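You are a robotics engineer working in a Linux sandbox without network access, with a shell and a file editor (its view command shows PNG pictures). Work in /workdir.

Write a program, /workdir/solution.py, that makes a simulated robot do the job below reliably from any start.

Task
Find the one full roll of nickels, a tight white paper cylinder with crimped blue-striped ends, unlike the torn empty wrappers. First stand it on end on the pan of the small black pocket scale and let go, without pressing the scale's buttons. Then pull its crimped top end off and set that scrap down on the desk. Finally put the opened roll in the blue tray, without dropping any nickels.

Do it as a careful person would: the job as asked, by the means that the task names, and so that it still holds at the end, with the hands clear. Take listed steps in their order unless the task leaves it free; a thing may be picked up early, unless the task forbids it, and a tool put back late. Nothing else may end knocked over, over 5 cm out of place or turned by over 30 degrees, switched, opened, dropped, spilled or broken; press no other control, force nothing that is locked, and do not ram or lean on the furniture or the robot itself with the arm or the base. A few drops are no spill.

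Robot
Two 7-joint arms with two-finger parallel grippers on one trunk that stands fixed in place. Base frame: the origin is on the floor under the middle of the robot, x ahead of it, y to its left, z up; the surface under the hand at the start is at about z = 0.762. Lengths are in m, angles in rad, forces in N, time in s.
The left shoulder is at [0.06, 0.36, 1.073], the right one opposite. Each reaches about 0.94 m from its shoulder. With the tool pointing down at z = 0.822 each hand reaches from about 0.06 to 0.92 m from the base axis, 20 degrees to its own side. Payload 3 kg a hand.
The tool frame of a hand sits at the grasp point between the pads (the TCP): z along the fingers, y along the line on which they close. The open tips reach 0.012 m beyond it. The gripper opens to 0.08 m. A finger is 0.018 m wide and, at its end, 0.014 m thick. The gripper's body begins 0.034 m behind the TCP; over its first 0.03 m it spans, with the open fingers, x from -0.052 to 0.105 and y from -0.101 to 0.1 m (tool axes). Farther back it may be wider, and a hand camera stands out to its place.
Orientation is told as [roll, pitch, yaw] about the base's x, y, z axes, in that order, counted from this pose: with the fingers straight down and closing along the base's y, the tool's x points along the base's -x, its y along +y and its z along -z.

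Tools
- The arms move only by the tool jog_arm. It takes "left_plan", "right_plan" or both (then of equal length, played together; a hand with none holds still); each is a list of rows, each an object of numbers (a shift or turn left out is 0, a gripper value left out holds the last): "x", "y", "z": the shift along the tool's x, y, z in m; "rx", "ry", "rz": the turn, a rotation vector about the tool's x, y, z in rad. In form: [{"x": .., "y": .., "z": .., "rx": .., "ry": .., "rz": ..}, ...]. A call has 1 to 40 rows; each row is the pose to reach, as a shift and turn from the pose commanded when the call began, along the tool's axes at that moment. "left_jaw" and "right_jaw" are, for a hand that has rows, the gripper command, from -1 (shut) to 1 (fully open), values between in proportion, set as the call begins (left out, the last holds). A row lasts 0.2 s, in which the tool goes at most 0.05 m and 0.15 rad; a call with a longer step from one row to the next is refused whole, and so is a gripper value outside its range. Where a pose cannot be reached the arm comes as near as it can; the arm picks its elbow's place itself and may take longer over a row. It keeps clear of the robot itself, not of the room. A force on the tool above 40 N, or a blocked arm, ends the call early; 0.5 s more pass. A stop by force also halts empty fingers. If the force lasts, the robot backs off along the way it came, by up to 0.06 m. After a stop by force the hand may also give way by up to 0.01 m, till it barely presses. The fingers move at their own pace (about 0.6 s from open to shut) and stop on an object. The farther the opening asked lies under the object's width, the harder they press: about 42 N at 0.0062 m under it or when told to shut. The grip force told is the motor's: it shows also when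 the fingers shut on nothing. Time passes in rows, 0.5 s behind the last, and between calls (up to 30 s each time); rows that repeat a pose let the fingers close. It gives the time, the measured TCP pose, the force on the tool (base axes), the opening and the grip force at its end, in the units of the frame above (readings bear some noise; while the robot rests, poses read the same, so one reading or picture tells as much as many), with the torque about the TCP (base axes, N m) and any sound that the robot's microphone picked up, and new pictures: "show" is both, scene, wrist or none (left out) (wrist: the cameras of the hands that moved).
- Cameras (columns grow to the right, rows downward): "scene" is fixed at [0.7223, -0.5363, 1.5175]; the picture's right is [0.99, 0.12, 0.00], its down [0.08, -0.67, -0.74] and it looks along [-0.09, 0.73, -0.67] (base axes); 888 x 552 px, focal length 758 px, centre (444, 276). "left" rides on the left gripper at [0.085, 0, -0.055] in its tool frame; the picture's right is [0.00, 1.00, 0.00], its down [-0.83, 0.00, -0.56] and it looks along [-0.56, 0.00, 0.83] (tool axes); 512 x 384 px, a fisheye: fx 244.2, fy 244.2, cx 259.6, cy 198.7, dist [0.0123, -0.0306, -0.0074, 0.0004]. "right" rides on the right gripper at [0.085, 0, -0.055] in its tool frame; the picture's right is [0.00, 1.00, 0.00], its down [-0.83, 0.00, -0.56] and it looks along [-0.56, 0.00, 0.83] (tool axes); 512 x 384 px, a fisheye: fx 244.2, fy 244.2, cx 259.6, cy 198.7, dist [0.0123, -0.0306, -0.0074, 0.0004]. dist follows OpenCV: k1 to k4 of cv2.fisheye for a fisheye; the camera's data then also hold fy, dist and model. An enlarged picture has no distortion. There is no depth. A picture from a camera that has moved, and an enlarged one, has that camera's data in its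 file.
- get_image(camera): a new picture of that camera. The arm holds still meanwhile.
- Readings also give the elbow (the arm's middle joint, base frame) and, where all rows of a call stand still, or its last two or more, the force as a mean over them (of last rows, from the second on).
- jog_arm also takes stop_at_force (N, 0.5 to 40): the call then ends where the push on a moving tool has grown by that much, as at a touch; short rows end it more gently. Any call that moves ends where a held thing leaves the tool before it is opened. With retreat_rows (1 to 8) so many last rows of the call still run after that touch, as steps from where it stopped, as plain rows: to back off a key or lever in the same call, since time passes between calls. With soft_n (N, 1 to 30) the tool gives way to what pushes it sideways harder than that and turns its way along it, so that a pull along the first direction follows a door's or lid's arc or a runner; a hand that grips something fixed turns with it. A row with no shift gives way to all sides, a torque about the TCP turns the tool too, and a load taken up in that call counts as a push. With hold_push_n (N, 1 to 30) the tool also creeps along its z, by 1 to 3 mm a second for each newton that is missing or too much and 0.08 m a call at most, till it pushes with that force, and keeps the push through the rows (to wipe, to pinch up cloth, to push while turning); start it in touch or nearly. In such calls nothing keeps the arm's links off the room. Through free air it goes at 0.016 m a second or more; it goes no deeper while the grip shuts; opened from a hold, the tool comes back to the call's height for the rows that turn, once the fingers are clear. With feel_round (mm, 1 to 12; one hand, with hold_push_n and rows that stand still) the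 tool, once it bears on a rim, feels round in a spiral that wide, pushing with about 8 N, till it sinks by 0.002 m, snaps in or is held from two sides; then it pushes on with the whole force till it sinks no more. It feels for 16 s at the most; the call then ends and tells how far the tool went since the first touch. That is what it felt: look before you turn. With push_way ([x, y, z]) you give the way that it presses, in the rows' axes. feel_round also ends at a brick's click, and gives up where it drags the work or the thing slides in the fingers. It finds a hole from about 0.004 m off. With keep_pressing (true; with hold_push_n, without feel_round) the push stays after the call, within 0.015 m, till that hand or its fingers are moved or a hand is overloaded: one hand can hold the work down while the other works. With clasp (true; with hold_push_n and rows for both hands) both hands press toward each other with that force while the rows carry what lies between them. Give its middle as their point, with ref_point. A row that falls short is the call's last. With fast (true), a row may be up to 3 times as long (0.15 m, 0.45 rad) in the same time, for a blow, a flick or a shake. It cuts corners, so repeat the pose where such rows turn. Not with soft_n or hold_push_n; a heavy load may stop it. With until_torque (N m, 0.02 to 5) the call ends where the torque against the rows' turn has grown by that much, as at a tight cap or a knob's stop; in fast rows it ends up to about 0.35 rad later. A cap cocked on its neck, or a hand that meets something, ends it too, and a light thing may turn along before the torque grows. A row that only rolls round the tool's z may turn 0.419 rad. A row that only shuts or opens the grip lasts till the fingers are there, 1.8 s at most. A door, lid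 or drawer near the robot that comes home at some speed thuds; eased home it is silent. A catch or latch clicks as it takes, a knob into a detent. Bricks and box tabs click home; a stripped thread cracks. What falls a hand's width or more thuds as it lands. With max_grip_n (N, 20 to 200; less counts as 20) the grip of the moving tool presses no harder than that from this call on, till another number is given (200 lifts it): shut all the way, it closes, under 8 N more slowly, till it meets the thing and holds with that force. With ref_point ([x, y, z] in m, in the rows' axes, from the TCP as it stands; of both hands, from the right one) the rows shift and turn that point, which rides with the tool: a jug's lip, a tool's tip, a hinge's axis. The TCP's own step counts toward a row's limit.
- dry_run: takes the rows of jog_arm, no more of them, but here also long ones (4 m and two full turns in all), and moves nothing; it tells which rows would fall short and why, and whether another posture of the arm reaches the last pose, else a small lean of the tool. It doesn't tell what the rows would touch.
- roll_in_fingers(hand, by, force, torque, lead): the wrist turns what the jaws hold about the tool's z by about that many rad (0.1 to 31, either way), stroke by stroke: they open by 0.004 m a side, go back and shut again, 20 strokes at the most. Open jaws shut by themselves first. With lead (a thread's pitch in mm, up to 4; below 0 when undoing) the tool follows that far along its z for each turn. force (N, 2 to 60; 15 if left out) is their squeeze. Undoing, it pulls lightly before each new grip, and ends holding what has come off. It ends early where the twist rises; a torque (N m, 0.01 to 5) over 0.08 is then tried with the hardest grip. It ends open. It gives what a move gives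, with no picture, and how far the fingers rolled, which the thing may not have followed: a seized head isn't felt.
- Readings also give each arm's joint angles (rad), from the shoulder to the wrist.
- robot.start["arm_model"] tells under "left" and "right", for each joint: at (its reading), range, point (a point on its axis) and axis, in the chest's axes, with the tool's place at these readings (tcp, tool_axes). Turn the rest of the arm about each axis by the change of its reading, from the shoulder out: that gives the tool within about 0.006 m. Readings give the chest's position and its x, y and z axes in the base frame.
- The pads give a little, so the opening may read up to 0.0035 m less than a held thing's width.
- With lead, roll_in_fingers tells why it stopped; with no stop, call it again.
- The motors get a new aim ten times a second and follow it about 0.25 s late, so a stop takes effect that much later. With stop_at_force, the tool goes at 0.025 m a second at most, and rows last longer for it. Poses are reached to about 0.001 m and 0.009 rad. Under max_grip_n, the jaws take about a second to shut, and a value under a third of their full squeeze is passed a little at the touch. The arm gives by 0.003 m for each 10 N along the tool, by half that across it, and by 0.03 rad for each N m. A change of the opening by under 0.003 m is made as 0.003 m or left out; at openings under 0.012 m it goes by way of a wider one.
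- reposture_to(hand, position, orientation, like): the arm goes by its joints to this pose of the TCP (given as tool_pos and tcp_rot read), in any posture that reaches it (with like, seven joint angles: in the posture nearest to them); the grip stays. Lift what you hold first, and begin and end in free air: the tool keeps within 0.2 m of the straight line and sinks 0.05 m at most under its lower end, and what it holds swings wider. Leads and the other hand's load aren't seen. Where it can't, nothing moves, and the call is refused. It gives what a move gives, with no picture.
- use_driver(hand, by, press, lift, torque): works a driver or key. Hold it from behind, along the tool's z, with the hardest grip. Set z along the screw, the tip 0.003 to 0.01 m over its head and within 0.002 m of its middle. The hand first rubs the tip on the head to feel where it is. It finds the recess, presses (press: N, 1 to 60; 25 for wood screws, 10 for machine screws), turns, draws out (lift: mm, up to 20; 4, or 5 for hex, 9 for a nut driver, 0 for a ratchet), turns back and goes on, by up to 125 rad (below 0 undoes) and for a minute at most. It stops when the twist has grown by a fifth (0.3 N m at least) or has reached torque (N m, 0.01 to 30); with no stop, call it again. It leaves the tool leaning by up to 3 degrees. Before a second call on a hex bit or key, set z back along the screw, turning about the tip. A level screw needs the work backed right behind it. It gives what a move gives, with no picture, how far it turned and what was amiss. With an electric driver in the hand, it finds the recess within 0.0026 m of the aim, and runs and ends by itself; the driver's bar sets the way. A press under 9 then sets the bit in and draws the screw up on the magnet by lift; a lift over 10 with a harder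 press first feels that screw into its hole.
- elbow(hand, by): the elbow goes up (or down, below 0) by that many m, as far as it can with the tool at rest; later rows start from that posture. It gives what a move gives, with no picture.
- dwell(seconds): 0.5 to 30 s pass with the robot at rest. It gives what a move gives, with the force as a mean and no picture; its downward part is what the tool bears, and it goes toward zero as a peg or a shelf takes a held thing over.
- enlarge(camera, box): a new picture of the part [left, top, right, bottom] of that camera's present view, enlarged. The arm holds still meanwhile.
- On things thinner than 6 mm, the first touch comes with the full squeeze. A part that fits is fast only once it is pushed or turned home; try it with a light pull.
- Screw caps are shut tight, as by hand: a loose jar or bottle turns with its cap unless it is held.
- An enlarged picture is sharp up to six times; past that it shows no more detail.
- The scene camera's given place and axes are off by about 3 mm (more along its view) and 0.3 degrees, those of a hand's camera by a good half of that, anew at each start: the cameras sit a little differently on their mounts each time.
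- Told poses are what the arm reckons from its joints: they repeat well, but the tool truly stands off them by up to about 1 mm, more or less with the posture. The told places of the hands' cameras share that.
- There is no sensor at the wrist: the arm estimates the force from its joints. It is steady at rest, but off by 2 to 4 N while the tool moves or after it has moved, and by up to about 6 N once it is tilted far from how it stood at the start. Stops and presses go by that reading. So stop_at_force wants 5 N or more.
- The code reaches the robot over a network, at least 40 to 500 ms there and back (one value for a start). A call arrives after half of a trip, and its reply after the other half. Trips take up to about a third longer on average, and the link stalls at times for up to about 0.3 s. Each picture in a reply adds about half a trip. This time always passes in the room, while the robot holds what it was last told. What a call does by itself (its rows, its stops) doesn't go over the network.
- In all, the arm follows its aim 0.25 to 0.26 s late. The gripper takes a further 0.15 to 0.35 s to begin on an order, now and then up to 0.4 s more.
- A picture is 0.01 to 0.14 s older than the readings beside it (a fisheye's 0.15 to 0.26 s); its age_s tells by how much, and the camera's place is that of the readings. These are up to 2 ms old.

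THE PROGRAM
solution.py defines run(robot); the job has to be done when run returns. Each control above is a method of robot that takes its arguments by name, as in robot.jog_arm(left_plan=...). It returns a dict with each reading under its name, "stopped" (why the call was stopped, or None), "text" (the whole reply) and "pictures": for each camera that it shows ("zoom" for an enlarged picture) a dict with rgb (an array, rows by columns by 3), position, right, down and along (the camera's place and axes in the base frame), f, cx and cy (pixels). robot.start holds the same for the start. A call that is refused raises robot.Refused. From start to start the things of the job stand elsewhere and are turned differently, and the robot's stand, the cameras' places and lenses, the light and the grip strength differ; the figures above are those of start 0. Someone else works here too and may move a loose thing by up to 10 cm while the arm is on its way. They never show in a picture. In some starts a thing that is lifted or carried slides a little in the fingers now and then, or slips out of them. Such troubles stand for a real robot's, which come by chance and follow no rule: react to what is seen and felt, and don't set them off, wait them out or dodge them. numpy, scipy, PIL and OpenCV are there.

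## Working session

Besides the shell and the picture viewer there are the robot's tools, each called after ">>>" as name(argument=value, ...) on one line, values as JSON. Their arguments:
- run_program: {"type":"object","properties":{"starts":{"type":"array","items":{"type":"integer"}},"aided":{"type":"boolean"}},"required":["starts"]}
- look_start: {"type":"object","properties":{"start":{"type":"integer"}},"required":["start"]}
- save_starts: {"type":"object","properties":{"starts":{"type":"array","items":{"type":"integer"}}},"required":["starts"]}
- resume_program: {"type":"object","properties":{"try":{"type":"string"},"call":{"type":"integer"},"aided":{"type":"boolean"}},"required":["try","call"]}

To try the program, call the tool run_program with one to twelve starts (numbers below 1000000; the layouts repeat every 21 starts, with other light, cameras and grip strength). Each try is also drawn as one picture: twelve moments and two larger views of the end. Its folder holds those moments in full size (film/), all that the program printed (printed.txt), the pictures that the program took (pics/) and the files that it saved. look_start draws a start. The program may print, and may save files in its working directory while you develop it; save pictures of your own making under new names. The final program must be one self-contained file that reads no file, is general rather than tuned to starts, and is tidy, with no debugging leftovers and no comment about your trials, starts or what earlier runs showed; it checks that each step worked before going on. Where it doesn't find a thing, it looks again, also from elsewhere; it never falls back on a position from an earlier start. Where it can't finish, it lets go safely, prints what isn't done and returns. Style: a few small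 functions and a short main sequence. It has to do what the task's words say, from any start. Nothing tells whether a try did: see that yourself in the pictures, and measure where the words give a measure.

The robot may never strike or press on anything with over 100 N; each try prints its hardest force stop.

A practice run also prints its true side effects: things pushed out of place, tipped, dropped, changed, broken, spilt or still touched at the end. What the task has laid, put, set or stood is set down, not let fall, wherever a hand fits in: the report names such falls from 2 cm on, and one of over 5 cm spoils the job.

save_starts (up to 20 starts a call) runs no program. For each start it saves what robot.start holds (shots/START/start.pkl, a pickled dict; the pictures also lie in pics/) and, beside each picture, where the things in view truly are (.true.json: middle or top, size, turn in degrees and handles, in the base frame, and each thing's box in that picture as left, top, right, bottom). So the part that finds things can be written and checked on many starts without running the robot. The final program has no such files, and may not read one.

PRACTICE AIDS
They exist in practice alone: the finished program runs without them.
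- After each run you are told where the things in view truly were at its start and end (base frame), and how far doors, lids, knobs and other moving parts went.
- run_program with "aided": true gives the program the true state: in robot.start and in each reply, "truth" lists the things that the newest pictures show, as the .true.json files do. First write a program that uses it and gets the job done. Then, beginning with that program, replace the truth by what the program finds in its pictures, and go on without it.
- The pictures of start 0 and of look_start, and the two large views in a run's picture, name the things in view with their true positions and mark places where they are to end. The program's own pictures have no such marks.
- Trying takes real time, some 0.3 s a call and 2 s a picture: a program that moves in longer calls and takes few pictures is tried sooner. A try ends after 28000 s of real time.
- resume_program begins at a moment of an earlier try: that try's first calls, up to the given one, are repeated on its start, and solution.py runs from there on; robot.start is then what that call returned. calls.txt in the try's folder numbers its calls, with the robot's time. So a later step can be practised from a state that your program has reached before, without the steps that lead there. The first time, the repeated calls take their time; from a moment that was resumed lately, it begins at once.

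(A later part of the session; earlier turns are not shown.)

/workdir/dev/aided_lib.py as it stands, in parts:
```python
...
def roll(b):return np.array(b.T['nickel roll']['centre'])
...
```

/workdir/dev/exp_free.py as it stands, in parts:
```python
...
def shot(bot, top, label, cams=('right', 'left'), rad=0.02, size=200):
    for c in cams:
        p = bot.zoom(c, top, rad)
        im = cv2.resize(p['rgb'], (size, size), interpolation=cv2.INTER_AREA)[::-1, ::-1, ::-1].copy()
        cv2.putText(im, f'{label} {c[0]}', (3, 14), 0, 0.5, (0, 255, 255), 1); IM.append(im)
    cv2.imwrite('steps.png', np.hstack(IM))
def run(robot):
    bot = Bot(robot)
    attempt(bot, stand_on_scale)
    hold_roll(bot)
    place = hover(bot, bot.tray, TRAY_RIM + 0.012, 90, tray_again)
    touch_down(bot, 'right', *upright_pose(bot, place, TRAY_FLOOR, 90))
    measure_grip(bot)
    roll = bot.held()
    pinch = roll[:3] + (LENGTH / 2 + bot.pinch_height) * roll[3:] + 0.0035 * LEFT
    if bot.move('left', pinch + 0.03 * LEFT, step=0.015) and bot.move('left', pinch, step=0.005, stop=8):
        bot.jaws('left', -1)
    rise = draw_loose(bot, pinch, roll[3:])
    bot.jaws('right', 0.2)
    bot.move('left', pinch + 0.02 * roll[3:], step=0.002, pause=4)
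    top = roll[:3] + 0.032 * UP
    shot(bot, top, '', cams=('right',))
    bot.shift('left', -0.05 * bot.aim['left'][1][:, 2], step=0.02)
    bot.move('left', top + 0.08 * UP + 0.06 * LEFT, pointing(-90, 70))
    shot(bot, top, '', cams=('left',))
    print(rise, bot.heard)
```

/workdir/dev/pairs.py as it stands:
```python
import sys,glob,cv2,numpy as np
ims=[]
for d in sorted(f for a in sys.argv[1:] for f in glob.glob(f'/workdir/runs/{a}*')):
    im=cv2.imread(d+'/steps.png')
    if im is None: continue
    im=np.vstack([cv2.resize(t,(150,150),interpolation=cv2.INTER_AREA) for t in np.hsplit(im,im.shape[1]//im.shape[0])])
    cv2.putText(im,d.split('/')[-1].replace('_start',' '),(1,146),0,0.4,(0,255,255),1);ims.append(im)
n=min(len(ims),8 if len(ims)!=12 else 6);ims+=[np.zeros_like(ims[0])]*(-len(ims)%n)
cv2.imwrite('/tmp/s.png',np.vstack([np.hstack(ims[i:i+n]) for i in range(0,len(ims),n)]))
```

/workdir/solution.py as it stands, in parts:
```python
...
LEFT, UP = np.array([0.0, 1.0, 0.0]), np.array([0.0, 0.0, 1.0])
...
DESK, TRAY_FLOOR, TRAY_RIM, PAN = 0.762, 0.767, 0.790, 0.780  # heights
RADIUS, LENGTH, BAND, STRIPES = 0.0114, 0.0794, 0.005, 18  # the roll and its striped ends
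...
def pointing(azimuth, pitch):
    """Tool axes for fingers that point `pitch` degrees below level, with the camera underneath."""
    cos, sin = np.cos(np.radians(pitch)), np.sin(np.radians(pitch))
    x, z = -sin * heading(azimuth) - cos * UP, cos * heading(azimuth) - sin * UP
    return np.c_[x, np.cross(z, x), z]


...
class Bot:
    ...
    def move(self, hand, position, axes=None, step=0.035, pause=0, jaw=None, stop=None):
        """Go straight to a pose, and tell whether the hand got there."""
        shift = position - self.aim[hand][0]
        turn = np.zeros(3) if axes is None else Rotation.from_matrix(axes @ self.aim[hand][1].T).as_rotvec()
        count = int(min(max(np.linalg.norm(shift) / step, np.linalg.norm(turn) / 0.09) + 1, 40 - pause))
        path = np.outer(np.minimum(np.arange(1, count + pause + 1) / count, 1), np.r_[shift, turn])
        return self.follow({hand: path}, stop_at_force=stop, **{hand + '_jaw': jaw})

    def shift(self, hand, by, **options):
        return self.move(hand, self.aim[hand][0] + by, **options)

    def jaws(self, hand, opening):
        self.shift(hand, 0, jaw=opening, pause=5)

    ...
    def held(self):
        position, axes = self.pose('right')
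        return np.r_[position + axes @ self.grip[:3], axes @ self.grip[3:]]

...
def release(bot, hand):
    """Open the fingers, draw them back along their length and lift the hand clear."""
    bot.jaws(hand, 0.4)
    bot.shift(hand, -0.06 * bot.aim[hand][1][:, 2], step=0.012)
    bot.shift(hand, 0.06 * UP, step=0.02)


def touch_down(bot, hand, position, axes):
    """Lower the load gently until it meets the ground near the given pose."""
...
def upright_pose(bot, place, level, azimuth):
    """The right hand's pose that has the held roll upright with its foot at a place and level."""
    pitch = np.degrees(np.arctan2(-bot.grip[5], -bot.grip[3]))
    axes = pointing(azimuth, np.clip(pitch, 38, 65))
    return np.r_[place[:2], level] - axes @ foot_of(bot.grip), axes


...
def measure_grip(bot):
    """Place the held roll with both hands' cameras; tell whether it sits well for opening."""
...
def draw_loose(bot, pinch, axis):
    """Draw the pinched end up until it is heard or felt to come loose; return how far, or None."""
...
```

>>> run_program(starts=[812833,352484,400314,293678,688374,440158,577971,161989], aided=true)

```text
start 812833: the program crashed; ended at 62 s after 45 calls; force stops 0; side effects: roll is still touched; picture: runs/048_start812833/film.png
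truly, at the start (base frame, m): nickel roll middle [0.873, -0.007, 0.803], turned -90.0 degrees; scale pan top [0.75, 0.22, 0.78], turned -90.0 degrees; coin tray middle [0.548, -0.01, 0.776], turned 44.0 degrees; focus ring middle [0.788, 0.39, 0.896], turned to 0.0 degrees (shut 0.0, open 180.0); scale power button middle [0.678, 0.248, 0.775], slid to -0.0 (shut 0.0, open 0.002); scale tare button middle [0.678, 0.192, 0.775], slid to -0.0 (shut 0.0, open 0.002); coin microscope middle [0.8, 0.39, 0.896], turned -90.0 degrees; coin case lid middle [0.569, 0.535, 0.785], turned to -0.0 degrees (shut 0.0, open 105.0); microscope power button middle [0.742, 0.335, 0.777], slid to -0.0 (shut 0.0, open 0.002); nickel middle [0.602, 0.519, 0.773], turned -70.0 degrees; coin case middle [0.57, 0.535, 0.77], turned -90.0 degrees; pocket scale middle [0.73, 0.22, 0.767], turned -90.0 degrees; scale pan middle [0.75, 0.22, 0.779], slid to 0.0 (shut 0.0, open 0.003); nickel middle [0.602, 0.551, 0.773], turned -80.0 degrees; nickel middle [0.65, -0.26, 0.763], turned -80.0 degrees; nickel middle [0.648, -0.201, 0.763], turned -90.0 degrees
truly, at the end (base frame, m): nickel roll middle [0.545, -0.004, 0.807], turned -28.0 degrees; scale pan top [0.75, 0.22, 0.78], turned -90.0 degrees; coin tray middle [0.548, -0.01, 0.776], turned 44.0 degrees; crimped wrapper end middle [0.546, -0.003, 0.841], turned -28.0 degrees; nickel middle [0.644, -0.036, 0.763], turned -15.0 degrees; nickel middle [0.646, -0.06, 0.763], turned -20.0 degrees; nickel middle [0.648, -0.086, 0.763], turned -12.0 degrees; nickel middle [0.649, -0.113, 0.763], turned -5.0 degrees; nickel middle [0.651, -0.137, 0.763], turned -10.0 degrees; scale tare button middle [0.678, 0.192, 0.775], slid to -0.0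 (shut 0.0, open 0.002); nickel middle [0.648, -0.201, 0.763], turned -90.0 degrees; scale power button middle [0.678, 0.248, 0.775], slid to -0.0 (shut 0.0, open 0.002); pocket scale middle [0.73, 0.22, 0.767], turned -90.0 degrees; scale pan middle [0.75, 0.22, 0.779], slid to 0.0 (shut 0.0, open 0.003); nickel middle [0.65, -0.26, 0.763], turned -80.0 degrees; large loupe lens middle [0.734, -0.237, 0.771], turned to -145.0 degrees (shut 0.0, open -170.0)
truly, parts that move: focus ring turns from 0 (shut) to 180 (open) degrees: 0 at the start, 0 to 0 on the way, 0 at the end; scale power button slides from 0 (shut) to 2 (open) mm: -0 at the start, -0 to -0 on the way, -0 at the end; scale tare button slides from 0 (shut) to 2 (open) mm: -0 at the start, -0 to -0 on the way, -0 at the end; coin case lid turns from 0 (shut) to 105 (open) degrees: -0 at the start, -0 to -0 on the way, -0 at the end; microscope power button slides from 0 (shut) to 2 (open) mm: -0 at the start, -0 to -0 on the way, -0 at the end; scale pan slides from 0 (shut) to 3 (open) mm: 0 at the start, 0 to 2.7 on the way, 0 at the end; small loupe lens turns from 0 (shut) to -170 (open) degrees: -0 at the start, -0 to -0 on the way, -0 at the end; large loupe lens turns from 0 (shut) to -170 (open) degrees: -145 at the start, -145 to -145 on the way, -145 at the end
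Traceback (most recent call last):
  File "solution.py", line 605, in run
    measure_grip(bot)
    ~~~~~~~~~~~~^^^^^
  File "solution.py", line 475, in measure_grip
    raise Setback('the top of the roll cannot be made out')
<run_path>.Setback: the top of the roll cannot be made out

start 352484: the program crashed; ended at 64 s after 44 calls; force stops 0; side effects: roll is still touched; picture: runs/048_start352484/film.png
truly, at the start (base frame, m): nickel roll middle [0.873, -0.007, 0.803], turned -90.0 degrees; scale pan top [0.75, 0.22, 0.78], turned -90.0 degrees; coin tray middle [0.55, 0.029, 0.776], turned 180.0 degrees; nickel middle [0.648, -0.201, 0.763], turned -90.0 degrees; nickel middle [0.65, -0.26, 0.763], turned -80.0 degrees; small loupe lens middle [0.713, -0.278, 0.771], turned to -0.0 degrees (shut 0.0, open -170.0); nickel middle [0.651, -0.137, 0.763], turned -10.0 degrees; nickel middle [0.65, -0.327, 0.763], turned -100.0 degrees; folding loupe middle [0.72, -0.269, 0.771], turned -90.0 degrees; large loupe lens middle [0.734, -0.237, 0.771], turned to -145.0 degrees (shut 0.0, open -170.0); nickel middle [0.649, -0.113, 0.763], turned -5.0 degrees; nickel middle [0.649, -0.35, 0.763], turned -75.0 degrees; nickel middle [0.649, -0.373, 0.763], turned -85.0 degrees; nickel middle [0.648, -0.086, 0.763], turned -12.0 degrees; nickel middle [0.646, -0.06, 0.763], turned -20.0 degrees; nickel middle [0.644, -0.036, 0.763], turned -15.0 degrees
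truly, at the end (base frame, m): nickel roll middle [0.551, 0.038, 0.807], turned -26.0 degrees; scale pan top [0.75, 0.22, 0.78], turned -90.0 degrees; coin tray middle [0.55, 0.029, 0.776], turned 180.0 degrees; crimped wrapper end middle [0.551, 0.038, 0.841], turned -26.0 degrees; nickel middle [0.644, -0.036, 0.763], turned -15.0 degrees; nickel middle [0.646, -0.06, 0.763], turned -20.0 degrees; nickel middle [0.648, -0.086, 0.763], turned -12.0 degrees; nickel middle [0.649, -0.113, 0.763], turned -5.0 degrees; scale tare button middle [0.678, 0.192, 0.775], slid to -0.0 (shut 0.0, open 0.002); nickel middle [0.651, -0.137, 0.763], turned -10.0 degrees; scale power button middle [0.678, 0.248, 0.775], slid to -0.0 (shut 0.0, open 0.002); pocket scale middle [0.73, 0.22, 0.767], turned -90.0 degrees; scale pan middle [0.75, 0.22, 0.779], slid to 0.0 (shut 0.0, open 0.003); nickel middle [0.648, -0.201, 0.763], turned -90.0 degrees; nickel middle [0.65, -0.26, 0.763], turned -80.0 degrees; microscope power button middle [0.742, 0.335, 0.777], slid to -0.0 (shut 0.0, open 0.002)
truly, parts that move: small loupe lens turns from 0 (shut) to -170 (open) degrees: -0 at the start, -0 to -0 on the way, -0 at the end; large loupe lens turns from 0 (shut) to -170 (open) degrees: -145 at the start, -145 to -145 on the way, -145 at the end; scale power button slides from 0 (shut) to 2 (open) mm: -0 at the start, -0 to -0 on the way, -0 at the end; focus ring turns from 0 (shut) to 180 (open) degrees: 0 at the start, 0 to 0 on the way, 0 at the end; scale tare button slides from 0 (shut) to 2 (open) mm: -0 at the start, -0 to -0 on the way, -0 at the end; coin case lid turns from 0 (shut) to 105 (open) degrees: -0 at the start, -0 to -0 on the way, -0 at the end; scale pan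 slides from 0 (shut) to 3 (open) mm: 0 at the start, 0 to 3 on the way, 0 at the end; microscope power button slides from 0 (shut) to 2 (open) mm: -0 at the start, -0 to -0 on the way, -0 at the end
Traceback (most recent call last):
  File "solution.py", line 605, in run
    measure_grip(bot)
    ~~~~~~~~~~~~^^^^^
  File "solution.py", line 475, in measure_grip
    raise Setback('the top of the roll cannot be made out')
<run_path>.Setback: the top of the roll cannot be made out

start 400314: the program crashed; ended at 57 s after 46 calls; force stops 0; side effects: roll is still touched; picture: runs/048_start400314/film.png
truly, at the start (base frame, m): nickel roll middle [0.873, -0.057, 0.803], turned -90.0 degrees; scale pan top [0.75, 0.17, 0.78], turned -90.0 degrees; coin tray middle [0.548, -0.111, 0.776], turned 49.0 degrees; focus ring middle [0.788, 0.34, 0.896], turned to 0.0 degrees (shut 0.0, open 180.0); scale power button middle [0.678, 0.198, 0.775], slid to -0.0 (shut 0.0, open 0.002); coin microscope middle [0.8, 0.34, 0.896], turned -90.0 degrees; scale tare button middle [0.678, 0.142, 0.775], slid to -0.0 (shut 0.0, open 0.002); scale pan middle [0.75, 0.17, 0.779], slid to 0.0 (shut 0.0, open 0.003); pocket scale middle [0.73, 0.17, 0.767], turned -90.0 degrees; microscope power button middle [0.742, 0.285, 0.777], slid to -0.0 (shut 0.0, open 0.002); nickel middle [0.648, -0.251, 0.763], turned -90.0 degrees; crimped wrapper end middle [0.875, -0.058, 0.836], turned -90.0 degrees; nickel middle [0.65, -0.31, 0.763], turned -80.0 degrees; nickel middle [0.651, -0.187, 0.763], turned -10.0 degrees; torn coin wrapper middle [0.95, 0.127, 0.779], turned -90.0 degrees; nickel middle [0.602, 0.469, 0.773], turned -70.0 degrees
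truly, at the end (base frame, m): nickel roll middle [0.549, -0.101, 0.807], turned -22.0 degrees; scale pan top [0.75, 0.17, 0.78], turned -90.0 degrees; coin tray middle [0.548, -0.111, 0.776], turned 49.0 degrees; crimped wrapper end middle [0.549, -0.101, 0.841], turned -22.0 degrees; nickel middle [0.646, -0.11, 0.763], turned -20.0 degrees; nickel middle [0.644, -0.086, 0.763], turned -15.0 degrees; nickel middle [0.648, -0.136, 0.763], turned -12.0 degrees; nickel middle [0.649, -0.163, 0.763], turned -5.0 degrees; nickel middle [0.651, -0.187, 0.763], turned -10.0 degrees; nickel middle [0.648, -0.251, 0.763], turned -90.0 degrees; scale tare button middle [0.678, 0.142, 0.775], slid to -0.0 (shut 0.0, open 0.002); large loupe lens middle [0.734, -0.287, 0.771], turned to -145.0 degrees (shut 0.0, open -170.0); folding loupe middle [0.72, -0.319, 0.771], turned -90.0 degrees; small loupe lens middle [0.713, -0.328, 0.771], turned to -0.0 degrees (shut 0.0, open -170.0); scale power button middle [0.678, 0.198, 0.775], slid to -0.0 (shut 0.0, open 0.002); pocket scale middle [0.73, 0.17, 0.767], turned -90.0 degrees
truly, parts that move: focus ring turns from 0 (shut) to 180 (open) degrees: 0 at the start, 0 to 0 on the way, 0 at the end; scale power button slides from 0 (shut) to 2 (open) mm: -0 at the start, -0 to -0 on the way, -0 at the end; scale tare button slides from 0 (shut) to 2 (open) mm: -0 at the start, -0 to -0 on the way, -0 at the end; scale pan slides from 0 (shut) to 3 (open) mm: 0 at the start, 0 to 3 on the way, 0 at the end; microscope power button slides from 0 (shut) to 2 (open) mm: -0 at the start, -0 to -0 on the way, -0 at the end; coin case lid turns from 0 (shut) to 105 (open) degrees: -0 at the start, -0 to -0 on the way, -0 at the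 end; large loupe lens turns from 0 (shut) to -170 (open) degrees: -145 at the start, -145 to -145 on the way, -145 at the end; small loupe lens turns from 0 (shut) to -170 (open) degrees: -0 at the start, -0 to -0 on the way, -0 at the end
Traceback (most recent call last):
  File "solution.py", line 605, in run
    measure_grip(bot)
    ~~~~~~~~~~~~^^^^^
  File "solution.py", line 475, in measure_grip
    raise Setback('the top of the roll cannot be made out')
<run_path>.Setback: the top of the roll cannot be made out

start 293678: the program crashed; ended at 63 s after 44 calls; force stops 0; side effects: roll is still touched; picture: runs/048_start293678/film.png
truly, at the start (base frame, m): nickel roll middle [0.873, -0.056, 0.803], turned -90.0 degrees; scale pan top [0.75, 0.17, 0.78], turned -90.0 degrees; coin tray middle [0.548, -0.049, 0.776], turned -16.0 degrees; scale power button middle [0.678, 0.198, 0.775], slid to -0.0 (shut 0.0, open 0.002); scale tare button middle [0.678, 0.142, 0.775], slid to -0.0 (shut 0.0, open 0.002); nickel middle [0.648, -0.251, 0.763], turned -90.0 degrees; nickel middle [0.651, -0.187, 0.763], turned -10.0 degrees; nickel middle [0.651, -0.31, 0.763], turned -80.0 degrees; nickel middle [0.649, -0.162, 0.763], turned -5.0 degrees; nickel middle [0.648, -0.136, 0.763], turned -12.0 degrees; focus ring middle [0.788, 0.34, 0.896], turned to 0.0 degrees (shut 0.0, open 180.0); nickel middle [0.646, -0.11, 0.763], turned -20.0 degrees; pocket scale middle [0.73, 0.17, 0.767], turned -90.0 degrees; nickel middle [0.65, -0.377, 0.763], turned -100.0 degrees; scale pan middle [0.75, 0.17, 0.779], slid to 0.0 (shut 0.0, open 0.003); nickel middle [0.644, -0.086, 0.763], turned -15.0 degrees
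truly, at the end (base frame, m): nickel roll middle [0.548, -0.046, 0.807], turned -22.0 degrees; scale pan top [0.75, 0.17, 0.78], turned -90.0 degrees; coin tray middle [0.548, -0.049, 0.776], turned -16.0 degrees; crimped wrapper end middle [0.549, -0.046, 0.841], turned -22.0 degrees; nickel middle [0.644, -0.086, 0.763], turned -15.0 degrees; nickel middle [0.646, -0.11, 0.763], turned -20.0 degrees; nickel middle [0.648, -0.136, 0.763], turned -12.0 degrees; nickel middle [0.649, -0.162, 0.763], turned -5.0 degrees; nickel middle [0.651, -0.187, 0.763], turned -10.0 degrees; scale tare button middle [0.678, 0.142, 0.775], slid to -0.0 (shut 0.0, open 0.002); nickel middle [0.648, -0.251, 0.763], turned -90.0 degrees; scale power button middle [0.678, 0.198, 0.775], slid to -0.0 (shut 0.0, open 0.002); pocket scale middle [0.73, 0.17, 0.767], turned -90.0 degrees; scale pan middle [0.75, 0.17, 0.779], slid to 0.0 (shut 0.0, open 0.003); nickel middle [0.651, -0.31, 0.763], turned -80.0 degrees; large loupe lens middle [0.734, -0.287, 0.771], turned to -145.0 degrees (shut 0.0, open -170.0)
truly, parts that move: scale power button slides from 0 (shut) to 2 (open) mm: -0 at the start, -0 to -0 on the way, -0 at the end; scale tare button slides from 0 (shut) to 2 (open) mm: -0 at the start, -0 to -0 on the way, -0 at the end; focus ring turns from 0 (shut) to 180 (open) degrees: 0 at the start, 0 to 0 on the way, 0 at the end; scale pan slides from 0 (shut) to 3 (open) mm: 0 at the start, 0 to 2.7 on the way, 0 at the end; coin case lid turns from 0 (shut) to 105 (open) degrees: -0 at the start, -0 to -0 on the way, -0 at the end; microscope power button slides from 0 (shut) to 2 (open) mm: -0 at the start, -0 to -0 on the way, -0 at the end; large loupe lens turns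 from 0 (shut) to -170 (open) degrees: -145 at the start, -145 to -145 on the way, -145 at the end
Traceback (most recent call last):
  File "solution.py", line 605, in run
    measure_grip(bot)
    ~~~~~~~~~~~~^^^^^
  File "solution.py", line 475, in measure_grip
    raise Setback('the top of the roll cannot be made out')
<run_path>.Setback: the top of the roll cannot be made out

start 688374: the program crashed; ended at 62 s after 44 calls; force stops 0; side effects: roll is still touched; picture: runs/048_start688374/film.png
truly, at the start (base frame, m): nickel roll middle [0.873, -0.057, 0.803], turned -90.0 degrees; scale pan top [0.75, 0.17, 0.78], turned -90.0 degrees; coin tray middle [0.553, -0.07, 0.776], turned 4.0 degrees; nickel middle [0.648, -0.251, 0.763], turned -90.0 degrees; nickel middle [0.65, -0.31, 0.763], turned -80.0 degrees; nickel middle [0.651, -0.187, 0.763], turned -10.0 degrees; nickel middle [0.65, -0.377, 0.763], turned -100.0 degrees; nickel middle [0.649, -0.163, 0.763], turned -5.0 degrees; small loupe lens middle [0.713, -0.328, 0.771], turned to -0.0 degrees (shut 0.0, open -170.0); focus ring middle [0.788, 0.34, 0.896], turned to 0.0 degrees (shut 0.0, open 180.0); folding loupe middle [0.72, -0.319, 0.771], turned -90.0 degrees; large loupe lens middle [0.734, -0.287, 0.771], turned to -145.0 degrees (shut 0.0, open -170.0); nickel middle [0.649, -0.4, 0.763], turned -75.0 degrees; nickel middle [0.648, -0.136, 0.763], turned -12.0 degrees; nickel middle [0.649, -0.423, 0.763], turned -85.0 degrees; nickel middle [0.646, -0.11, 0.763], turned -20.0 degrees
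truly, at the end (base frame, m): nickel roll middle [0.553, -0.06, 0.807], turned -22.0 degrees; scale pan top [0.75, 0.17, 0.78], turned -90.0 degrees; coin tray middle [0.553, -0.07, 0.776], turned 4.0 degrees; crimped wrapper end middle [0.553, -0.06, 0.841], turned -22.0 degrees; nickel middle [0.644, -0.086, 0.763], turned -15.0 degrees; nickel middle [0.646, -0.11, 0.763], turned -20.0 degrees; nickel middle [0.648, -0.136, 0.763], turned -12.0 degrees; nickel middle [0.649, -0.163, 0.763], turned -5.0 degrees; nickel middle [0.651, -0.187, 0.763], turned -10.0 degrees; scale tare button middle [0.678, 0.142, 0.775], slid to -0.0 (shut 0.0, open 0.002); nickel middle [0.648, -0.251, 0.763], turned -90.0 degrees; scale power button middle [0.678, 0.198, 0.775], slid to -0.0 (shut 0.0, open 0.002); pocket scale middle [0.73, 0.17, 0.767], turned -90.0 degrees; nickel middle [0.65, -0.31, 0.763], turned -80.0 degrees; scale pan middle [0.75, 0.17, 0.779], slid to 0.0 (shut 0.0, open 0.003); large loupe lens middle [0.734, -0.287, 0.771], turned to -145.0 degrees (shut 0.0, open -170.0)
truly, parts that move: small loupe lens turns from 0 (shut) to -170 (open) degrees: -0 at the start, -0 to -0 on the way, -0 at the end; focus ring turns from 0 (shut) to 180 (open) degrees: 0 at the start, 0 to 0 on the way, 0 at the end; large loupe lens turns from 0 (shut) to -170 (open) degrees: -145 at the start, -145 to -145 on the way, -145 at the end; coin case lid turns from 0 (shut) to 105 (open) degrees: -0 at the start, -0 to -0 on the way, -0 at the end; scale power button slides from 0 (shut) to 2 (open) mm: -0 at the start, -0 to -0 on the way, -0 at the end; scale pan slides from 0 (shut) to 3 (open) mm: 0 at the start, 0 to 2.7 on the way, 0 at the end; scale tare button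 slides from 0 (shut) to 2 (open) mm: -0 at the start, -0 to -0 on the way, -0 at the end; microscope power button slides from 0 (shut) to 2 (open) mm: -0 at the start, -0 to -0 on the way, -0 at the end
Traceback (most recent call last):
  File "solution.py", line 605, in run
    measure_grip(bot)
    ~~~~~~~~~~~~^^^^^
  File "solution.py", line 475, in measure_grip
    raise Setback('the top of the roll cannot be made out')
<run_path>.Setback: the top of the roll cannot be made out

start 440158: the program crashed; ended at 56 s after 45 calls; force stops 0; side effects: roll is still touched; picture: runs/048_start440158/film.png
truly, at the start (base frame, m): nickel roll middle [0.873, -0.006, 0.803], turned -90.0 degrees; scale pan top [0.75, 0.22, 0.78], turned -90.0 degrees; coin tray middle [0.54, -0.063, 0.776], turned 87.0 degrees; nickel middle [0.651, -0.26, 0.763], turned -80.0 degrees; nickel middle [0.65, -0.327, 0.763], turned -100.0 degrees; small loupe lens middle [0.713, -0.278, 0.771], turned to -0.0 degrees (shut 0.0, open -170.0); nickel middle [0.648, -0.201, 0.763], turned -90.0 degrees; folding loupe middle [0.72, -0.269, 0.771], turned -90.0 degrees; nickel middle [0.649, -0.35, 0.763], turned -75.0 degrees; large loupe lens middle [0.734, -0.237, 0.771], turned to -145.0 degrees (shut 0.0, open -170.0); nickel middle [0.649, -0.373, 0.763], turned -85.0 degrees; nickel middle [0.651, -0.137, 0.763], turned -10.0 degrees; nickel middle [0.649, -0.112, 0.763], turned -5.0 degrees; nickel middle [0.653, -0.428, 0.763], turned -90.0 degrees; nickel middle [0.653, -0.451, 0.763], turned -110.0 degrees; nickel middle [0.648, -0.086, 0.763], turned -12.0 degrees
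truly, at the end (base frame, m): nickel roll middle [0.536, -0.054, 0.807], turned -27.0 degrees; scale pan top [0.75, 0.22, 0.78], turned -90.0 degrees; coin tray middle [0.54, -0.063, 0.776], turned 87.0 degrees; crimped wrapper end middle [0.536, -0.054, 0.84], turned -27.0 degrees; nickel middle [0.646, -0.06, 0.763], turned -20.0 degrees; nickel middle [0.644, -0.036, 0.763], turned -15.0 degrees; nickel middle [0.648, -0.086, 0.763], turned -12.0 degrees; nickel middle [0.649, -0.112, 0.763], turned -5.0 degrees; nickel middle [0.651, -0.137, 0.763], turned -10.0 degrees; nickel middle [0.648, -0.201, 0.763], turned -90.0 degrees; nickel middle [0.651, -0.26, 0.763], turned -80.0 degrees; scale tare button middle [0.678, 0.192, 0.775], slid to -0.0 (shut 0.0, open 0.002); large loupe lens middle [0.734, -0.237, 0.771], turned to -145.0 degrees (shut 0.0, open -170.0); folding loupe middle [0.72, -0.269, 0.771], turned -90.0 degrees; small loupe lens middle [0.713, -0.278, 0.771], turned to -0.0 degrees (shut 0.0, open -170.0); scale power button middle [0.678, 0.248, 0.775], slid to -0.0 (shut 0.0, open 0.002)
truly, parts that move: small loupe lens turns from 0 (shut) to -170 (open) degrees: -0 at the start, -0 to -0 on the way, -0 at the end; large loupe lens turns from 0 (shut) to -170 (open) degrees: -145 at the start, -145 to -145 on the way, -145 at the end; scale power button slides from 0 (shut) to 2 (open) mm: -0 at the start, -0 to -0 on the way, -0 at the end; focus ring turns from 0 (shut) to 180 (open) degrees: 0 at the start, 0 to 0 on the way, 0 at the end; scale tare button slides from 0 (shut) to 2 (open) mm: -0 at the start, -0 to -0 on the way, -0 at the end; coin case lid turns from 0 (shut) to 105 (open) degrees: -0 at the start, -0 to -0 on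 the way, -0 at the end; scale pan slides from 0 (shut) to 3 (open) mm: 0 at the start, 0 to 3.1 on the way, 0 at the end; microscope power button slides from 0 (shut) to 2 (open) mm: -0 at the start, -0 to -0 on the way, -0 at the end
Traceback (most recent call last):
  File "solution.py", line 605, in run
    measure_grip(bot)
    ~~~~~~~~~~~~^^^^^
  File "solution.py", line 475, in measure_grip
    raise Setback('the top of the roll cannot be made out')
<run_path>.Setback: the top of the roll cannot be made out

start 577971: the program crashed; ended at 54 s after 45 calls; force stops 0; side effects: roll is still touched; picture: runs/048_start577971/film.png
truly, at the start (base frame, m): nickel roll middle [0.873, -0.056, 0.803], turned -90.0 degrees; scale pan top [0.75, 0.17, 0.78], turned -90.0 degrees; coin tray middle [0.553, -0.051, 0.776], turned -17.0 degrees; nickel middle [0.648, -0.251, 0.763], turned -90.0 degrees; nickel middle [0.651, -0.187, 0.763], turned -10.0 degrees; nickel middle [0.649, -0.162, 0.763], turned -5.0 degrees; scale power button middle [0.678, 0.198, 0.775], slid to -0.0 (shut 0.0, open 0.002); nickel middle [0.648, -0.136, 0.763], turned -12.0 degrees; scale tare button middle [0.678, 0.142, 0.775], slid to -0.0 (shut 0.0, open 0.002); nickel middle [0.651, -0.31, 0.763], turned -80.0 degrees; nickel middle [0.646, -0.11, 0.763], turned -20.0 degrees; nickel middle [0.644, -0.086, 0.763], turned -15.0 degrees; nickel middle [0.65, -0.377, 0.763], turned -100.0 degrees; focus ring middle [0.788, 0.34, 0.896], turned to 0.0 degrees (shut 0.0, open 180.0); pocket scale middle [0.73, 0.17, 0.767], turned -90.0 degrees; small loupe lens middle [0.713, -0.328, 0.771], turned to -0.0 degrees (shut 0.0, open -170.0)
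truly, at the end (base frame, m): nickel roll middle [0.552, -0.047, 0.807], turned -23.0 degrees; scale pan top [0.75, 0.17, 0.78], turned -90.0 degrees; coin tray middle [0.553, -0.051, 0.776], turned -17.0 degrees; crimped wrapper end middle [0.552, -0.047, 0.841], turned -23.0 degrees; nickel middle [0.644, -0.086, 0.763], turned -15.0 degrees; nickel middle [0.646, -0.11, 0.763], turned -20.0 degrees; nickel middle [0.648, -0.136, 0.763], turned -12.0 degrees; nickel middle [0.649, -0.162, 0.763], turned -5.0 degrees; nickel middle [0.651, -0.187, 0.763], turned -10.0 degrees; scale tare button middle [0.678, 0.142, 0.775], slid to -0.0 (shut 0.0, open 0.002); nickel middle [0.648, -0.251, 0.763], turned -90.0 degrees; scale power button middle [0.678, 0.198, 0.775], slid to -0.0 (shut 0.0, open 0.002); pocket scale middle [0.73, 0.17, 0.767], turned -90.0 degrees; scale pan middle [0.75, 0.17, 0.779], slid to 0.0 (shut 0.0, open 0.003); nickel middle [0.651, -0.31, 0.763], turned -80.0 degrees; large loupe lens middle [0.734, -0.287, 0.771], turned to -145.0 degrees (shut 0.0, open -170.0)
truly, parts that move: scale power button slides from 0 (shut) to 2 (open) mm: -0 at the start, -0 to -0 on the way, -0 at the end; scale tare button slides from 0 (shut) to 2 (open) mm: -0 at the start, -0 to -0 on the way, -0 at the end; focus ring turns from 0 (shut) to 180 (open) degrees: 0 at the start, 0 to 0 on the way, 0 at the end; small loupe lens turns from 0 (shut) to -170 (open) degrees: -0 at the start, -0 to -0 on the way, -0 at the end; coin case lid turns from 0 (shut) to 105 (open) degrees: -0 at the start, -0 to -0 on the way, -0 at the end; scale pan slides from 0 (shut) to 3 (open) mm: 0 at the start, 0 to 2.8 on the way, 0 at the end; microscope power button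 slides from 0 (shut) to 2 (open) mm: -0 at the start, -0 to -0 on the way, -0 at the end; large loupe lens turns from 0 (shut) to -170 (open) degrees: -145 at the start, -145 to -145 on the way, -145 at the end
Traceback (most recent call last):
  File "solution.py", line 605, in run
    measure_grip(bot)
    ~~~~~~~~~~~~^^^^^
  File "solution.py", line 475, in measure_grip
    raise Setback('the top of the roll cannot be made out')
<run_path>.Setback: the top of the roll cannot be made out

start 161989: the program crashed; ended at 53 s after 45 calls; force stops 0; side effects: roll is still touched; picture: runs/048_start161989/film.png
truly, at the start (base frame, m): nickel roll middle [0.873, -0.057, 0.803], turned -90.0 degrees; scale pan top [0.75, 0.17, 0.78], turned -90.0 degrees; coin tray middle [0.547, -0.036, 0.776], turned -70.0 degrees; scale power button middle [0.678, 0.198, 0.775], slid to -0.0 (shut 0.0, open 0.002); scale tare button middle [0.678, 0.142, 0.775], slid to -0.0 (shut 0.0, open 0.002); focus ring middle [0.788, 0.34, 0.896], turned to 0.0 degrees (shut 0.0, open 180.0); pocket scale middle [0.73, 0.17, 0.767], turned -90.0 degrees; scale pan middle [0.75, 0.17, 0.779], slid to 0.0 (shut 0.0, open 0.003); microscope power button middle [0.742, 0.285, 0.777], slid to -0.0 (shut 0.0, open 0.002); coin microscope middle [0.8, 0.34, 0.896], turned -90.0 degrees; nickel middle [0.648, -0.251, 0.763], turned -90.0 degrees; nickel middle [0.65, -0.31, 0.763], turned -80.0 degrees; coin case lid middle [0.569, 0.485, 0.785], turned to -0.0 degrees (shut 0.0, open 105.0); nickel middle [0.602, 0.469, 0.773], turned -70.0 degrees; nickel middle [0.651, -0.187, 0.763], turned -10.0 degrees; nickel middle [0.65, -0.377, 0.763], turned -100.0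 degrees
truly, at the end (base frame, m): nickel roll middle [0.543, -0.035, 0.807], turned -23.0 degrees; scale pan top [0.75, 0.17, 0.78], turned -90.0 degrees; coin tray middle [0.547, -0.036, 0.776], turned -70.0 degrees; crimped wrapper end middle [0.543, -0.035, 0.841], turned -23.0 degrees; nickel middle [0.644, -0.086, 0.763], turned -15.0 degrees; nickel middle [0.646, -0.11, 0.763], turned -20.0 degrees; nickel middle [0.648, -0.136, 0.763], turned -12.0 degrees; nickel middle [0.649, -0.163, 0.763], turned -5.0 degrees; nickel middle [0.651, -0.187, 0.763], turned -10.0 degrees; scale tare button middle [0.678, 0.142, 0.775], slid to -0.0 (shut 0.0, open 0.002); scale power button middle [0.678, 0.198, 0.775], slid to -0.0 (shut 0.0, open 0.002); nickel middle [0.648, -0.251, 0.763], turned -90.0 degrees; pocket scale middle [0.73, 0.17, 0.767], turned -90.0 degrees; scale pan middle [0.75, 0.17, 0.779], slid to 0.0 (shut 0.0, open 0.003); large loupe lens middle [0.734, -0.287, 0.771], turned to -145.0 degrees (shut 0.0, open -170.0); microscope power button middle [0.742, 0.285, 0.777], slid to -0.0 (shut 0.0, open 0.002)
truly, parts that move: scale power button slides from 0 (shut) to 2 (open) mm: -0 at the start, -0 to -0 on the way, -0 at the end; scale tare button slides from 0 (shut) to 2 (open) mm: -0 at the start, -0 to -0 on the way, -0 at the end; focus ring turns from 0 (shut) to 180 (open) degrees: 0 at the start, 0 to 0 on the way, 0 at the end; scale pan slides from 0 (shut) to 3 (open) mm: 0 at the start, 0 to 3 on the way, 0 at the end; microscope power button slides from 0 (shut) to 2 (open) mm: -0 at the start, -0 to -0 on the way, -0 at the end; coin case lid turns from 0 (shut) to 105 (open) degrees: -0 at the start, -0 to -0 on the way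, -0 at the end; large loupe lens turns from 0 (shut) to -170 (open) degrees: -145 at the start, -145 to -145 on the way, -145 at the end
Traceback (most recent call last):
  File "solution.py", line 605, in run
    measure_grip(bot)
    ~~~~~~~~~~~~^^^^^
  File "solution.py", line 475, in measure_grip
    raise Setback('the top of the roll cannot be made out')
<run_path>.Setback: the top of the roll cannot be made out
```

```bash
cd /workdir && python3 dev/pairs.py 048
```

```text
[ WARN:0@0.010] global loadsave.cpp:275 findDecoder imread_('/workdir/runs/048_start161989/steps.png'): can't open/read file: check file path/integrity
[ WARN:0@0.010] global loadsave.cpp:275 findDecoder imread_('/workdir/runs/048_start293678/steps.png'): can't open/read file: check file path/integrity
[ WARN:0@0.010] global loadsave.cpp:275 findDecoder imread_('/workdir/runs/048_start352484/steps.png'): can't open/read file: check file path/integrity
[ WARN:0@0.010] global loadsave.cpp:275 findDecoder imread_('/workdir/runs/048_start400314/steps.png'): can't open/read file: check file path/integrity
[ WARN:0@0.010] global loadsave.cpp:275 findDecoder imread_('/workdir/runs/048_start440158/steps.png'): can't open/read file: check file path/integrity
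[ WARN:0@0.010] global loadsave.cpp:275 findDecoder imread_('/workdir/runs/048_start577971/steps.png'): can't open/read file: check file path/integrity
[ WARN:0@0.010] global loadsave.cpp:275 findDecoder imread_('/workdir/runs/048_start688374/steps.png'): can't open/read file: check file path/integrity
[ WARN:0@0.010] global loadsave.cpp:275 findDecoder imread_('/workdir/runs/048_start812833/steps.png'): can't open/read file: check file path/integrity
Traceback (most recent call last):
  File "/workdir/dev/pairs.py", line 8, in <module>
    n=min(len(ims),8 if len(ims)!=12 else 6);ims+=[np.zeros_like(ims[0])]*(-len(ims)%n)
                                                                 ~~~^^^
IndexError: list index out of range
```

View /tmp/s.png

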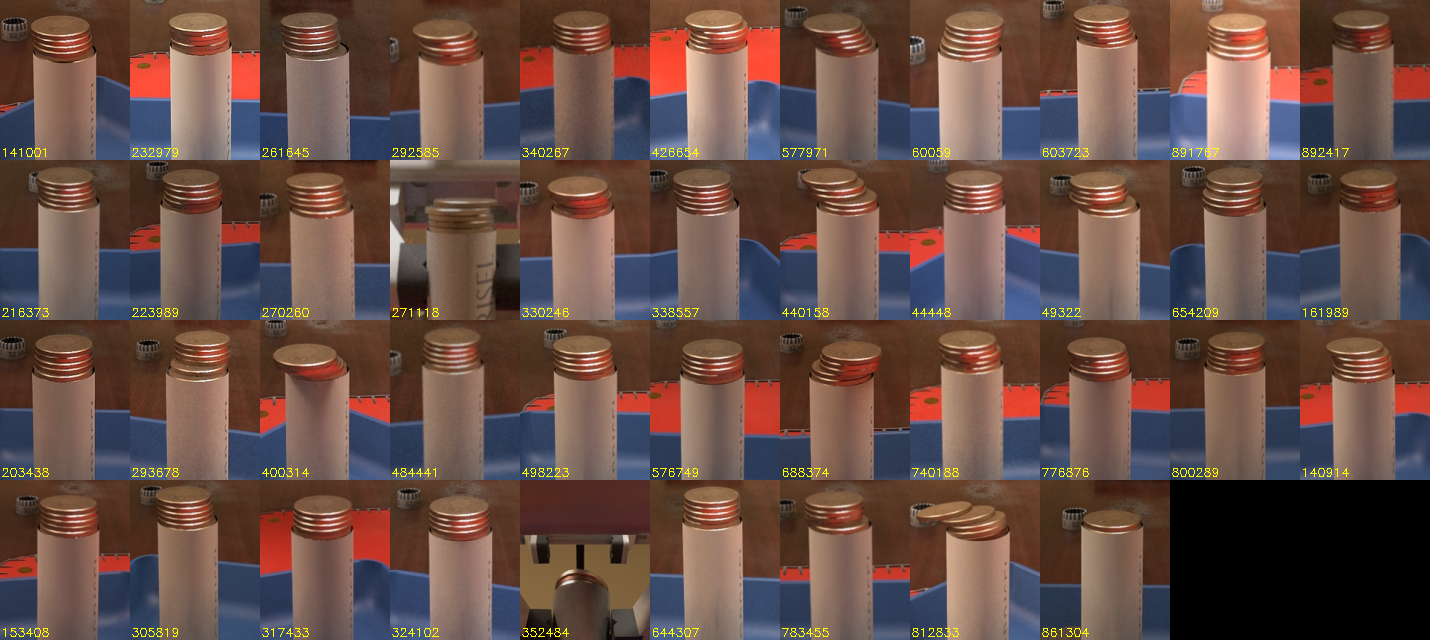

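```bash
cd /workdir && python3 - <<'E'
s=open('dev/exp_free.py').read()
s=s.replace("""    touch_down(bot, 'right', *upright_pose(bot, place, TRAY_FLOOR, 90))
    measure_grip(bot)
""","""    measure_grip(bot)
    touch_down(bot, 'right', *upright_pose(bot, place, TRAY_FLOOR, 90))
""")
open('dev/exp_free.py','w').write(s)
E
cat dev/main_v5.py dev/exp_free.py > solution.py
```

```text
(no output)
```

>>> run_program(starts=[812833,352484], aided=true)

```text
start 812833: the program ran to its end; ended at 82 s after 55 calls; force stops 0; side effects: roll/cap is still touched; picture: runs/049_start812833/film.png
truly, at the start (base frame, m): nickel roll middle [0.873, -0.007, 0.803], turned -90.0 degrees; scale pan top [0.75, 0.22, 0.78], turned -90.0 degrees; coin tray middle [0.548, -0.01, 0.776], turned 44.0 degrees; focus ring middle [0.788, 0.39, 0.896], turned to 0.0 degrees (shut 0.0, open 180.0); scale power button middle [0.678, 0.248, 0.775], slid to -0.0 (shut 0.0, open 0.002); scale tare button middle [0.678, 0.192, 0.775], slid to -0.0 (shut 0.0, open 0.002); coin microscope middle [0.8, 0.39, 0.896], turned -90.0 degrees; coin case lid middle [0.569, 0.535, 0.785], turned to -0.0 degrees (shut 0.0, open 105.0); microscope power button middle [0.742, 0.335, 0.777], slid to -0.0 (shut 0.0, open 0.002); nickel middle [0.602, 0.519, 0.773], turned -70.0 degrees; coin case middle [0.57, 0.535, 0.77], turned -90.0 degrees; pocket scale middle [0.73, 0.22, 0.767], turned -90.0 degrees; scale pan middle [0.75, 0.22, 0.779], slid to 0.0 (shut 0.0, open 0.003); nickel middle [0.602, 0.551, 0.773], turned -80.0 degrees; nickel middle [0.65, -0.26, 0.763], turned -80.0 degrees; nickel middle [0.648, -0.201, 0.763], turned -90.0 degrees
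truly, at the end (base frame, m): nickel roll middle [0.543, -0.005, 0.807], turned -28.0 degrees; scale pan top [0.75, 0.22, 0.78], turned -90.0 degrees; coin tray middle [0.548, -0.01, 0.776], turned 44.0 degrees; crimped wrapper end middle [0.544, 0.057, 0.907], turned -25.0 degrees; nickel middle [0.644, -0.036, 0.763], turned -15.0 degrees; nickel middle [0.646, -0.06, 0.763], turned -20.0 degrees; nickel middle [0.648, -0.086, 0.763], turned -12.0 degrees; nickel middle [0.649, -0.113, 0.763], turned -5.0 degrees; nickel middle [0.651, -0.137, 0.763], turned -10.0 degrees; nickel middle [0.648, -0.201, 0.763], turned -90.0 degrees; scale tare button middle [0.678, 0.192, 0.775], slid to -0.0 (shut 0.0, open 0.002); scale power button middle [0.678, 0.248, 0.775], slid to -0.0 (shut 0.0, open 0.002); nickel middle [0.65, -0.26, 0.763], turned -80.0 degrees; pocket scale middle [0.73, 0.22, 0.767], turned -90.0 degrees; scale pan middle [0.75, 0.22, 0.779], slid to 0.0 (shut 0.0, open 0.003); large loupe lens middle [0.734, -0.237, 0.771], turned to -145.0 degrees (shut 0.0, open -170.0)
truly, parts that move: focus ring turns from 0 (shut) to 180 (open) degrees: 0 at the start, 0 to 0 on the way, 0 at the end; scale power button slides from 0 (shut) to 2 (open) mm: -0 at the start, -0 to -0 on the way, -0 at the end; scale tare button slides from 0 (shut) to 2 (open) mm: -0 at the start, -0 to -0 on the way, -0 at the end; coin case lid turns from 0 (shut) to 105 (open) degrees: -0 at the start, -0 to -0 on the way, -0 at the end; microscope power button slides from 0 (shut) to 2 (open) mm: -0 at the start, -0 to -0 on the way, -0 at the end; scale pan slides from 0 (shut) to 3 (open) mm: 0 at the start, 0 to 3 on the way, 0 at the end; small loupe lens turns from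 0 (shut) to -170 (open) degrees: -0 at the start, -0 to -0 on the way, -0 at the end; large loupe lens turns from 0 (shut) to -170 (open) degrees: -145 at the start, -145 to -145 on the way, -145 at the end
0.011 heard: pop

start 352484: the program ran to its end; ended at 83 s after 55 calls; force stops 0; side effects: roll/cap is still touched; picture: runs/049_start352484/film.png
truly, at the start (base frame, m): nickel roll middle [0.873, -0.007, 0.803], turned -90.0 degrees; scale pan top [0.75, 0.22, 0.78], turned -90.0 degrees; coin tray middle [0.55, 0.029, 0.776], turned 180.0 degrees; nickel middle [0.648, -0.201, 0.763], turned -90.0 degrees; nickel middle [0.65, -0.26, 0.763], turned -80.0 degrees; small loupe lens middle [0.713, -0.278, 0.771], turned to -0.0 degrees (shut 0.0, open -170.0); nickel middle [0.651, -0.137, 0.763], turned -10.0 degrees; nickel middle [0.65, -0.327, 0.763], turned -100.0 degrees; folding loupe middle [0.72, -0.269, 0.771], turned -90.0 degrees; large loupe lens middle [0.734, -0.237, 0.771], turned to -145.0 degrees (shut 0.0, open -170.0); nickel middle [0.649, -0.113, 0.763], turned -5.0 degrees; nickel middle [0.649, -0.35, 0.763], turned -75.0 degrees; nickel middle [0.649, -0.373, 0.763], turned -85.0 degrees; nickel middle [0.648, -0.086, 0.763], turned -12.0 degrees; nickel middle [0.646, -0.06, 0.763], turned -20.0 degrees; nickel middle [0.644, -0.036, 0.763], turned -15.0 degrees
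truly, at the end (base frame, m): nickel roll middle [0.55, 0.039, 0.807], turned -28.0 degrees; scale pan top [0.75, 0.22, 0.78], turned -90.0 degrees; coin tray middle [0.55, 0.029, 0.776], turned 180.0 degrees; crimped wrapper end middle [0.551, 0.103, 0.909], turned -25.0 degrees; nickel middle [0.644, -0.036, 0.763], turned -15.0 degrees; nickel middle [0.646, -0.06, 0.763], turned -20.0 degrees; nickel middle [0.648, -0.086, 0.763], turned -12.0 degrees; nickel middle [0.649, -0.113, 0.763], turned -5.0 degrees; scale tare button middle [0.678, 0.192, 0.775], slid to -0.0 (shut 0.0, open 0.002); nickel middle [0.651, -0.137, 0.763], turned -10.0 degrees; scale power button middle [0.678, 0.248, 0.775], slid to -0.0 (shut 0.0, open 0.002); nickel middle [0.648, -0.201, 0.763], turned -90.0 degrees; pocket scale middle [0.73, 0.22, 0.767], turned -90.0 degrees; scale pan middle [0.75, 0.22, 0.779], slid to 0.0 (shut 0.0, open 0.003); nickel middle [0.65, -0.26, 0.763], turned -80.0 degrees; large loupe lens middle [0.734, -0.237, 0.771], turned to -145.0 degrees (shut 0.0, open -170.0)
truly, parts that move: small loupe lens turns from 0 (shut) to -170 (open) degrees: -0 at the start, -0 to -0 on the way, -0 at the end; large loupe lens turns from 0 (shut) to -170 (open) degrees: -145 at the start, -145 to -145 on the way, -145 at the end; scale power button slides from 0 (shut) to 2 (open) mm: -0 at the start, -0 to -0 on the way, -0 at the end; focus ring turns from 0 (shut) to 180 (open) degrees: 0 at the start, 0 to 0 on the way, 0 at the end; scale tare button slides from 0 (shut) to 2 (open) mm: -0 at the start, -0 to -0 on the way, -0 at the end; coin case lid turns from 0 (shut) to 105 (open) degrees: -0 at the start, -0 to -0 on the way, -0 at the end; scale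 pan slides from 0 (shut) to 3 (open) mm: 0 at the start, 0 to 3 on the way, 0 at the end; microscope power button slides from 0 (shut) to 2 (open) mm: -0 at the start, -0 to -0 on the way, -0 at the end
0.011 heard: pop
```

```bash
cd /workdir && python3 dev/pairs.py 049
```

```text
(no output)
```

View /tmp/s.png

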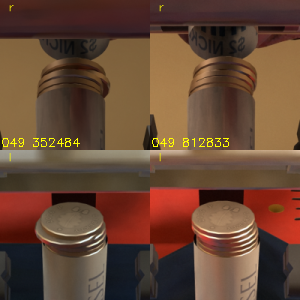

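```bash
cd /workdir && python3 - <<'E'
s=open('dev/exp_free.py').read()
s=s[:s.index("    roll = bot.held()\n    pinch")]+'''    roll = bot.held()
    pinch = roll[:3] + (LENGTH / 2 + 0.0085) * roll[3:] + 0.0035 * LEFT
    if bot.move('left', pinch + 0.03 * LEFT, step=0.015) and bot.move('left', pinch, step=0.005, stop=8):
        bot.jaws('left', -1)
    rise = draw_loose(bot, pinch, roll[3:])
    bot.jaws('right', -0.1)
    c = [np.array(t['centre']) for t in robot.get_image(camera='right')['truth'] if t['name'] == 'nickel roll'][0]
    ok = bot.move('right', np.r_[bot.aim['right'][0][0], c[1] - 0.001, c[2] + 0.0267 + 0.0025], step=0.004, stop=8)
    bot.jaws('right', -1); gap = bot.reply['right_finger_gap']
    bot.shift('right', 0.001 * UP)
    bot.move('left', pinch + 0.02 * roll[3:], step=0.002, pause=4)
    top = c + 0.034 * UP
    shot(bot, top, '', cams=('right',))
    bot.shift('left', -0.05 * bot.aim['left'][1][:, 2], step=0.02)
    bot.shift('left', 0.2 * LEFT + 0.05 * UP)
    release(bot, 'right')
    bot.move('right', top + 0.07 * UP + 0.07 * LEFT, pointing(90, 90))
    shot(bot, top, '', cams=('right',), rad=0.024)
    print(rise, bot.heard, ok, gap)
'''
open('dev/exp_slot.py','w').write(s)
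E
cat dev/main_v5.py dev/exp_slot.py > solution.py
```

```text
(no output)
```

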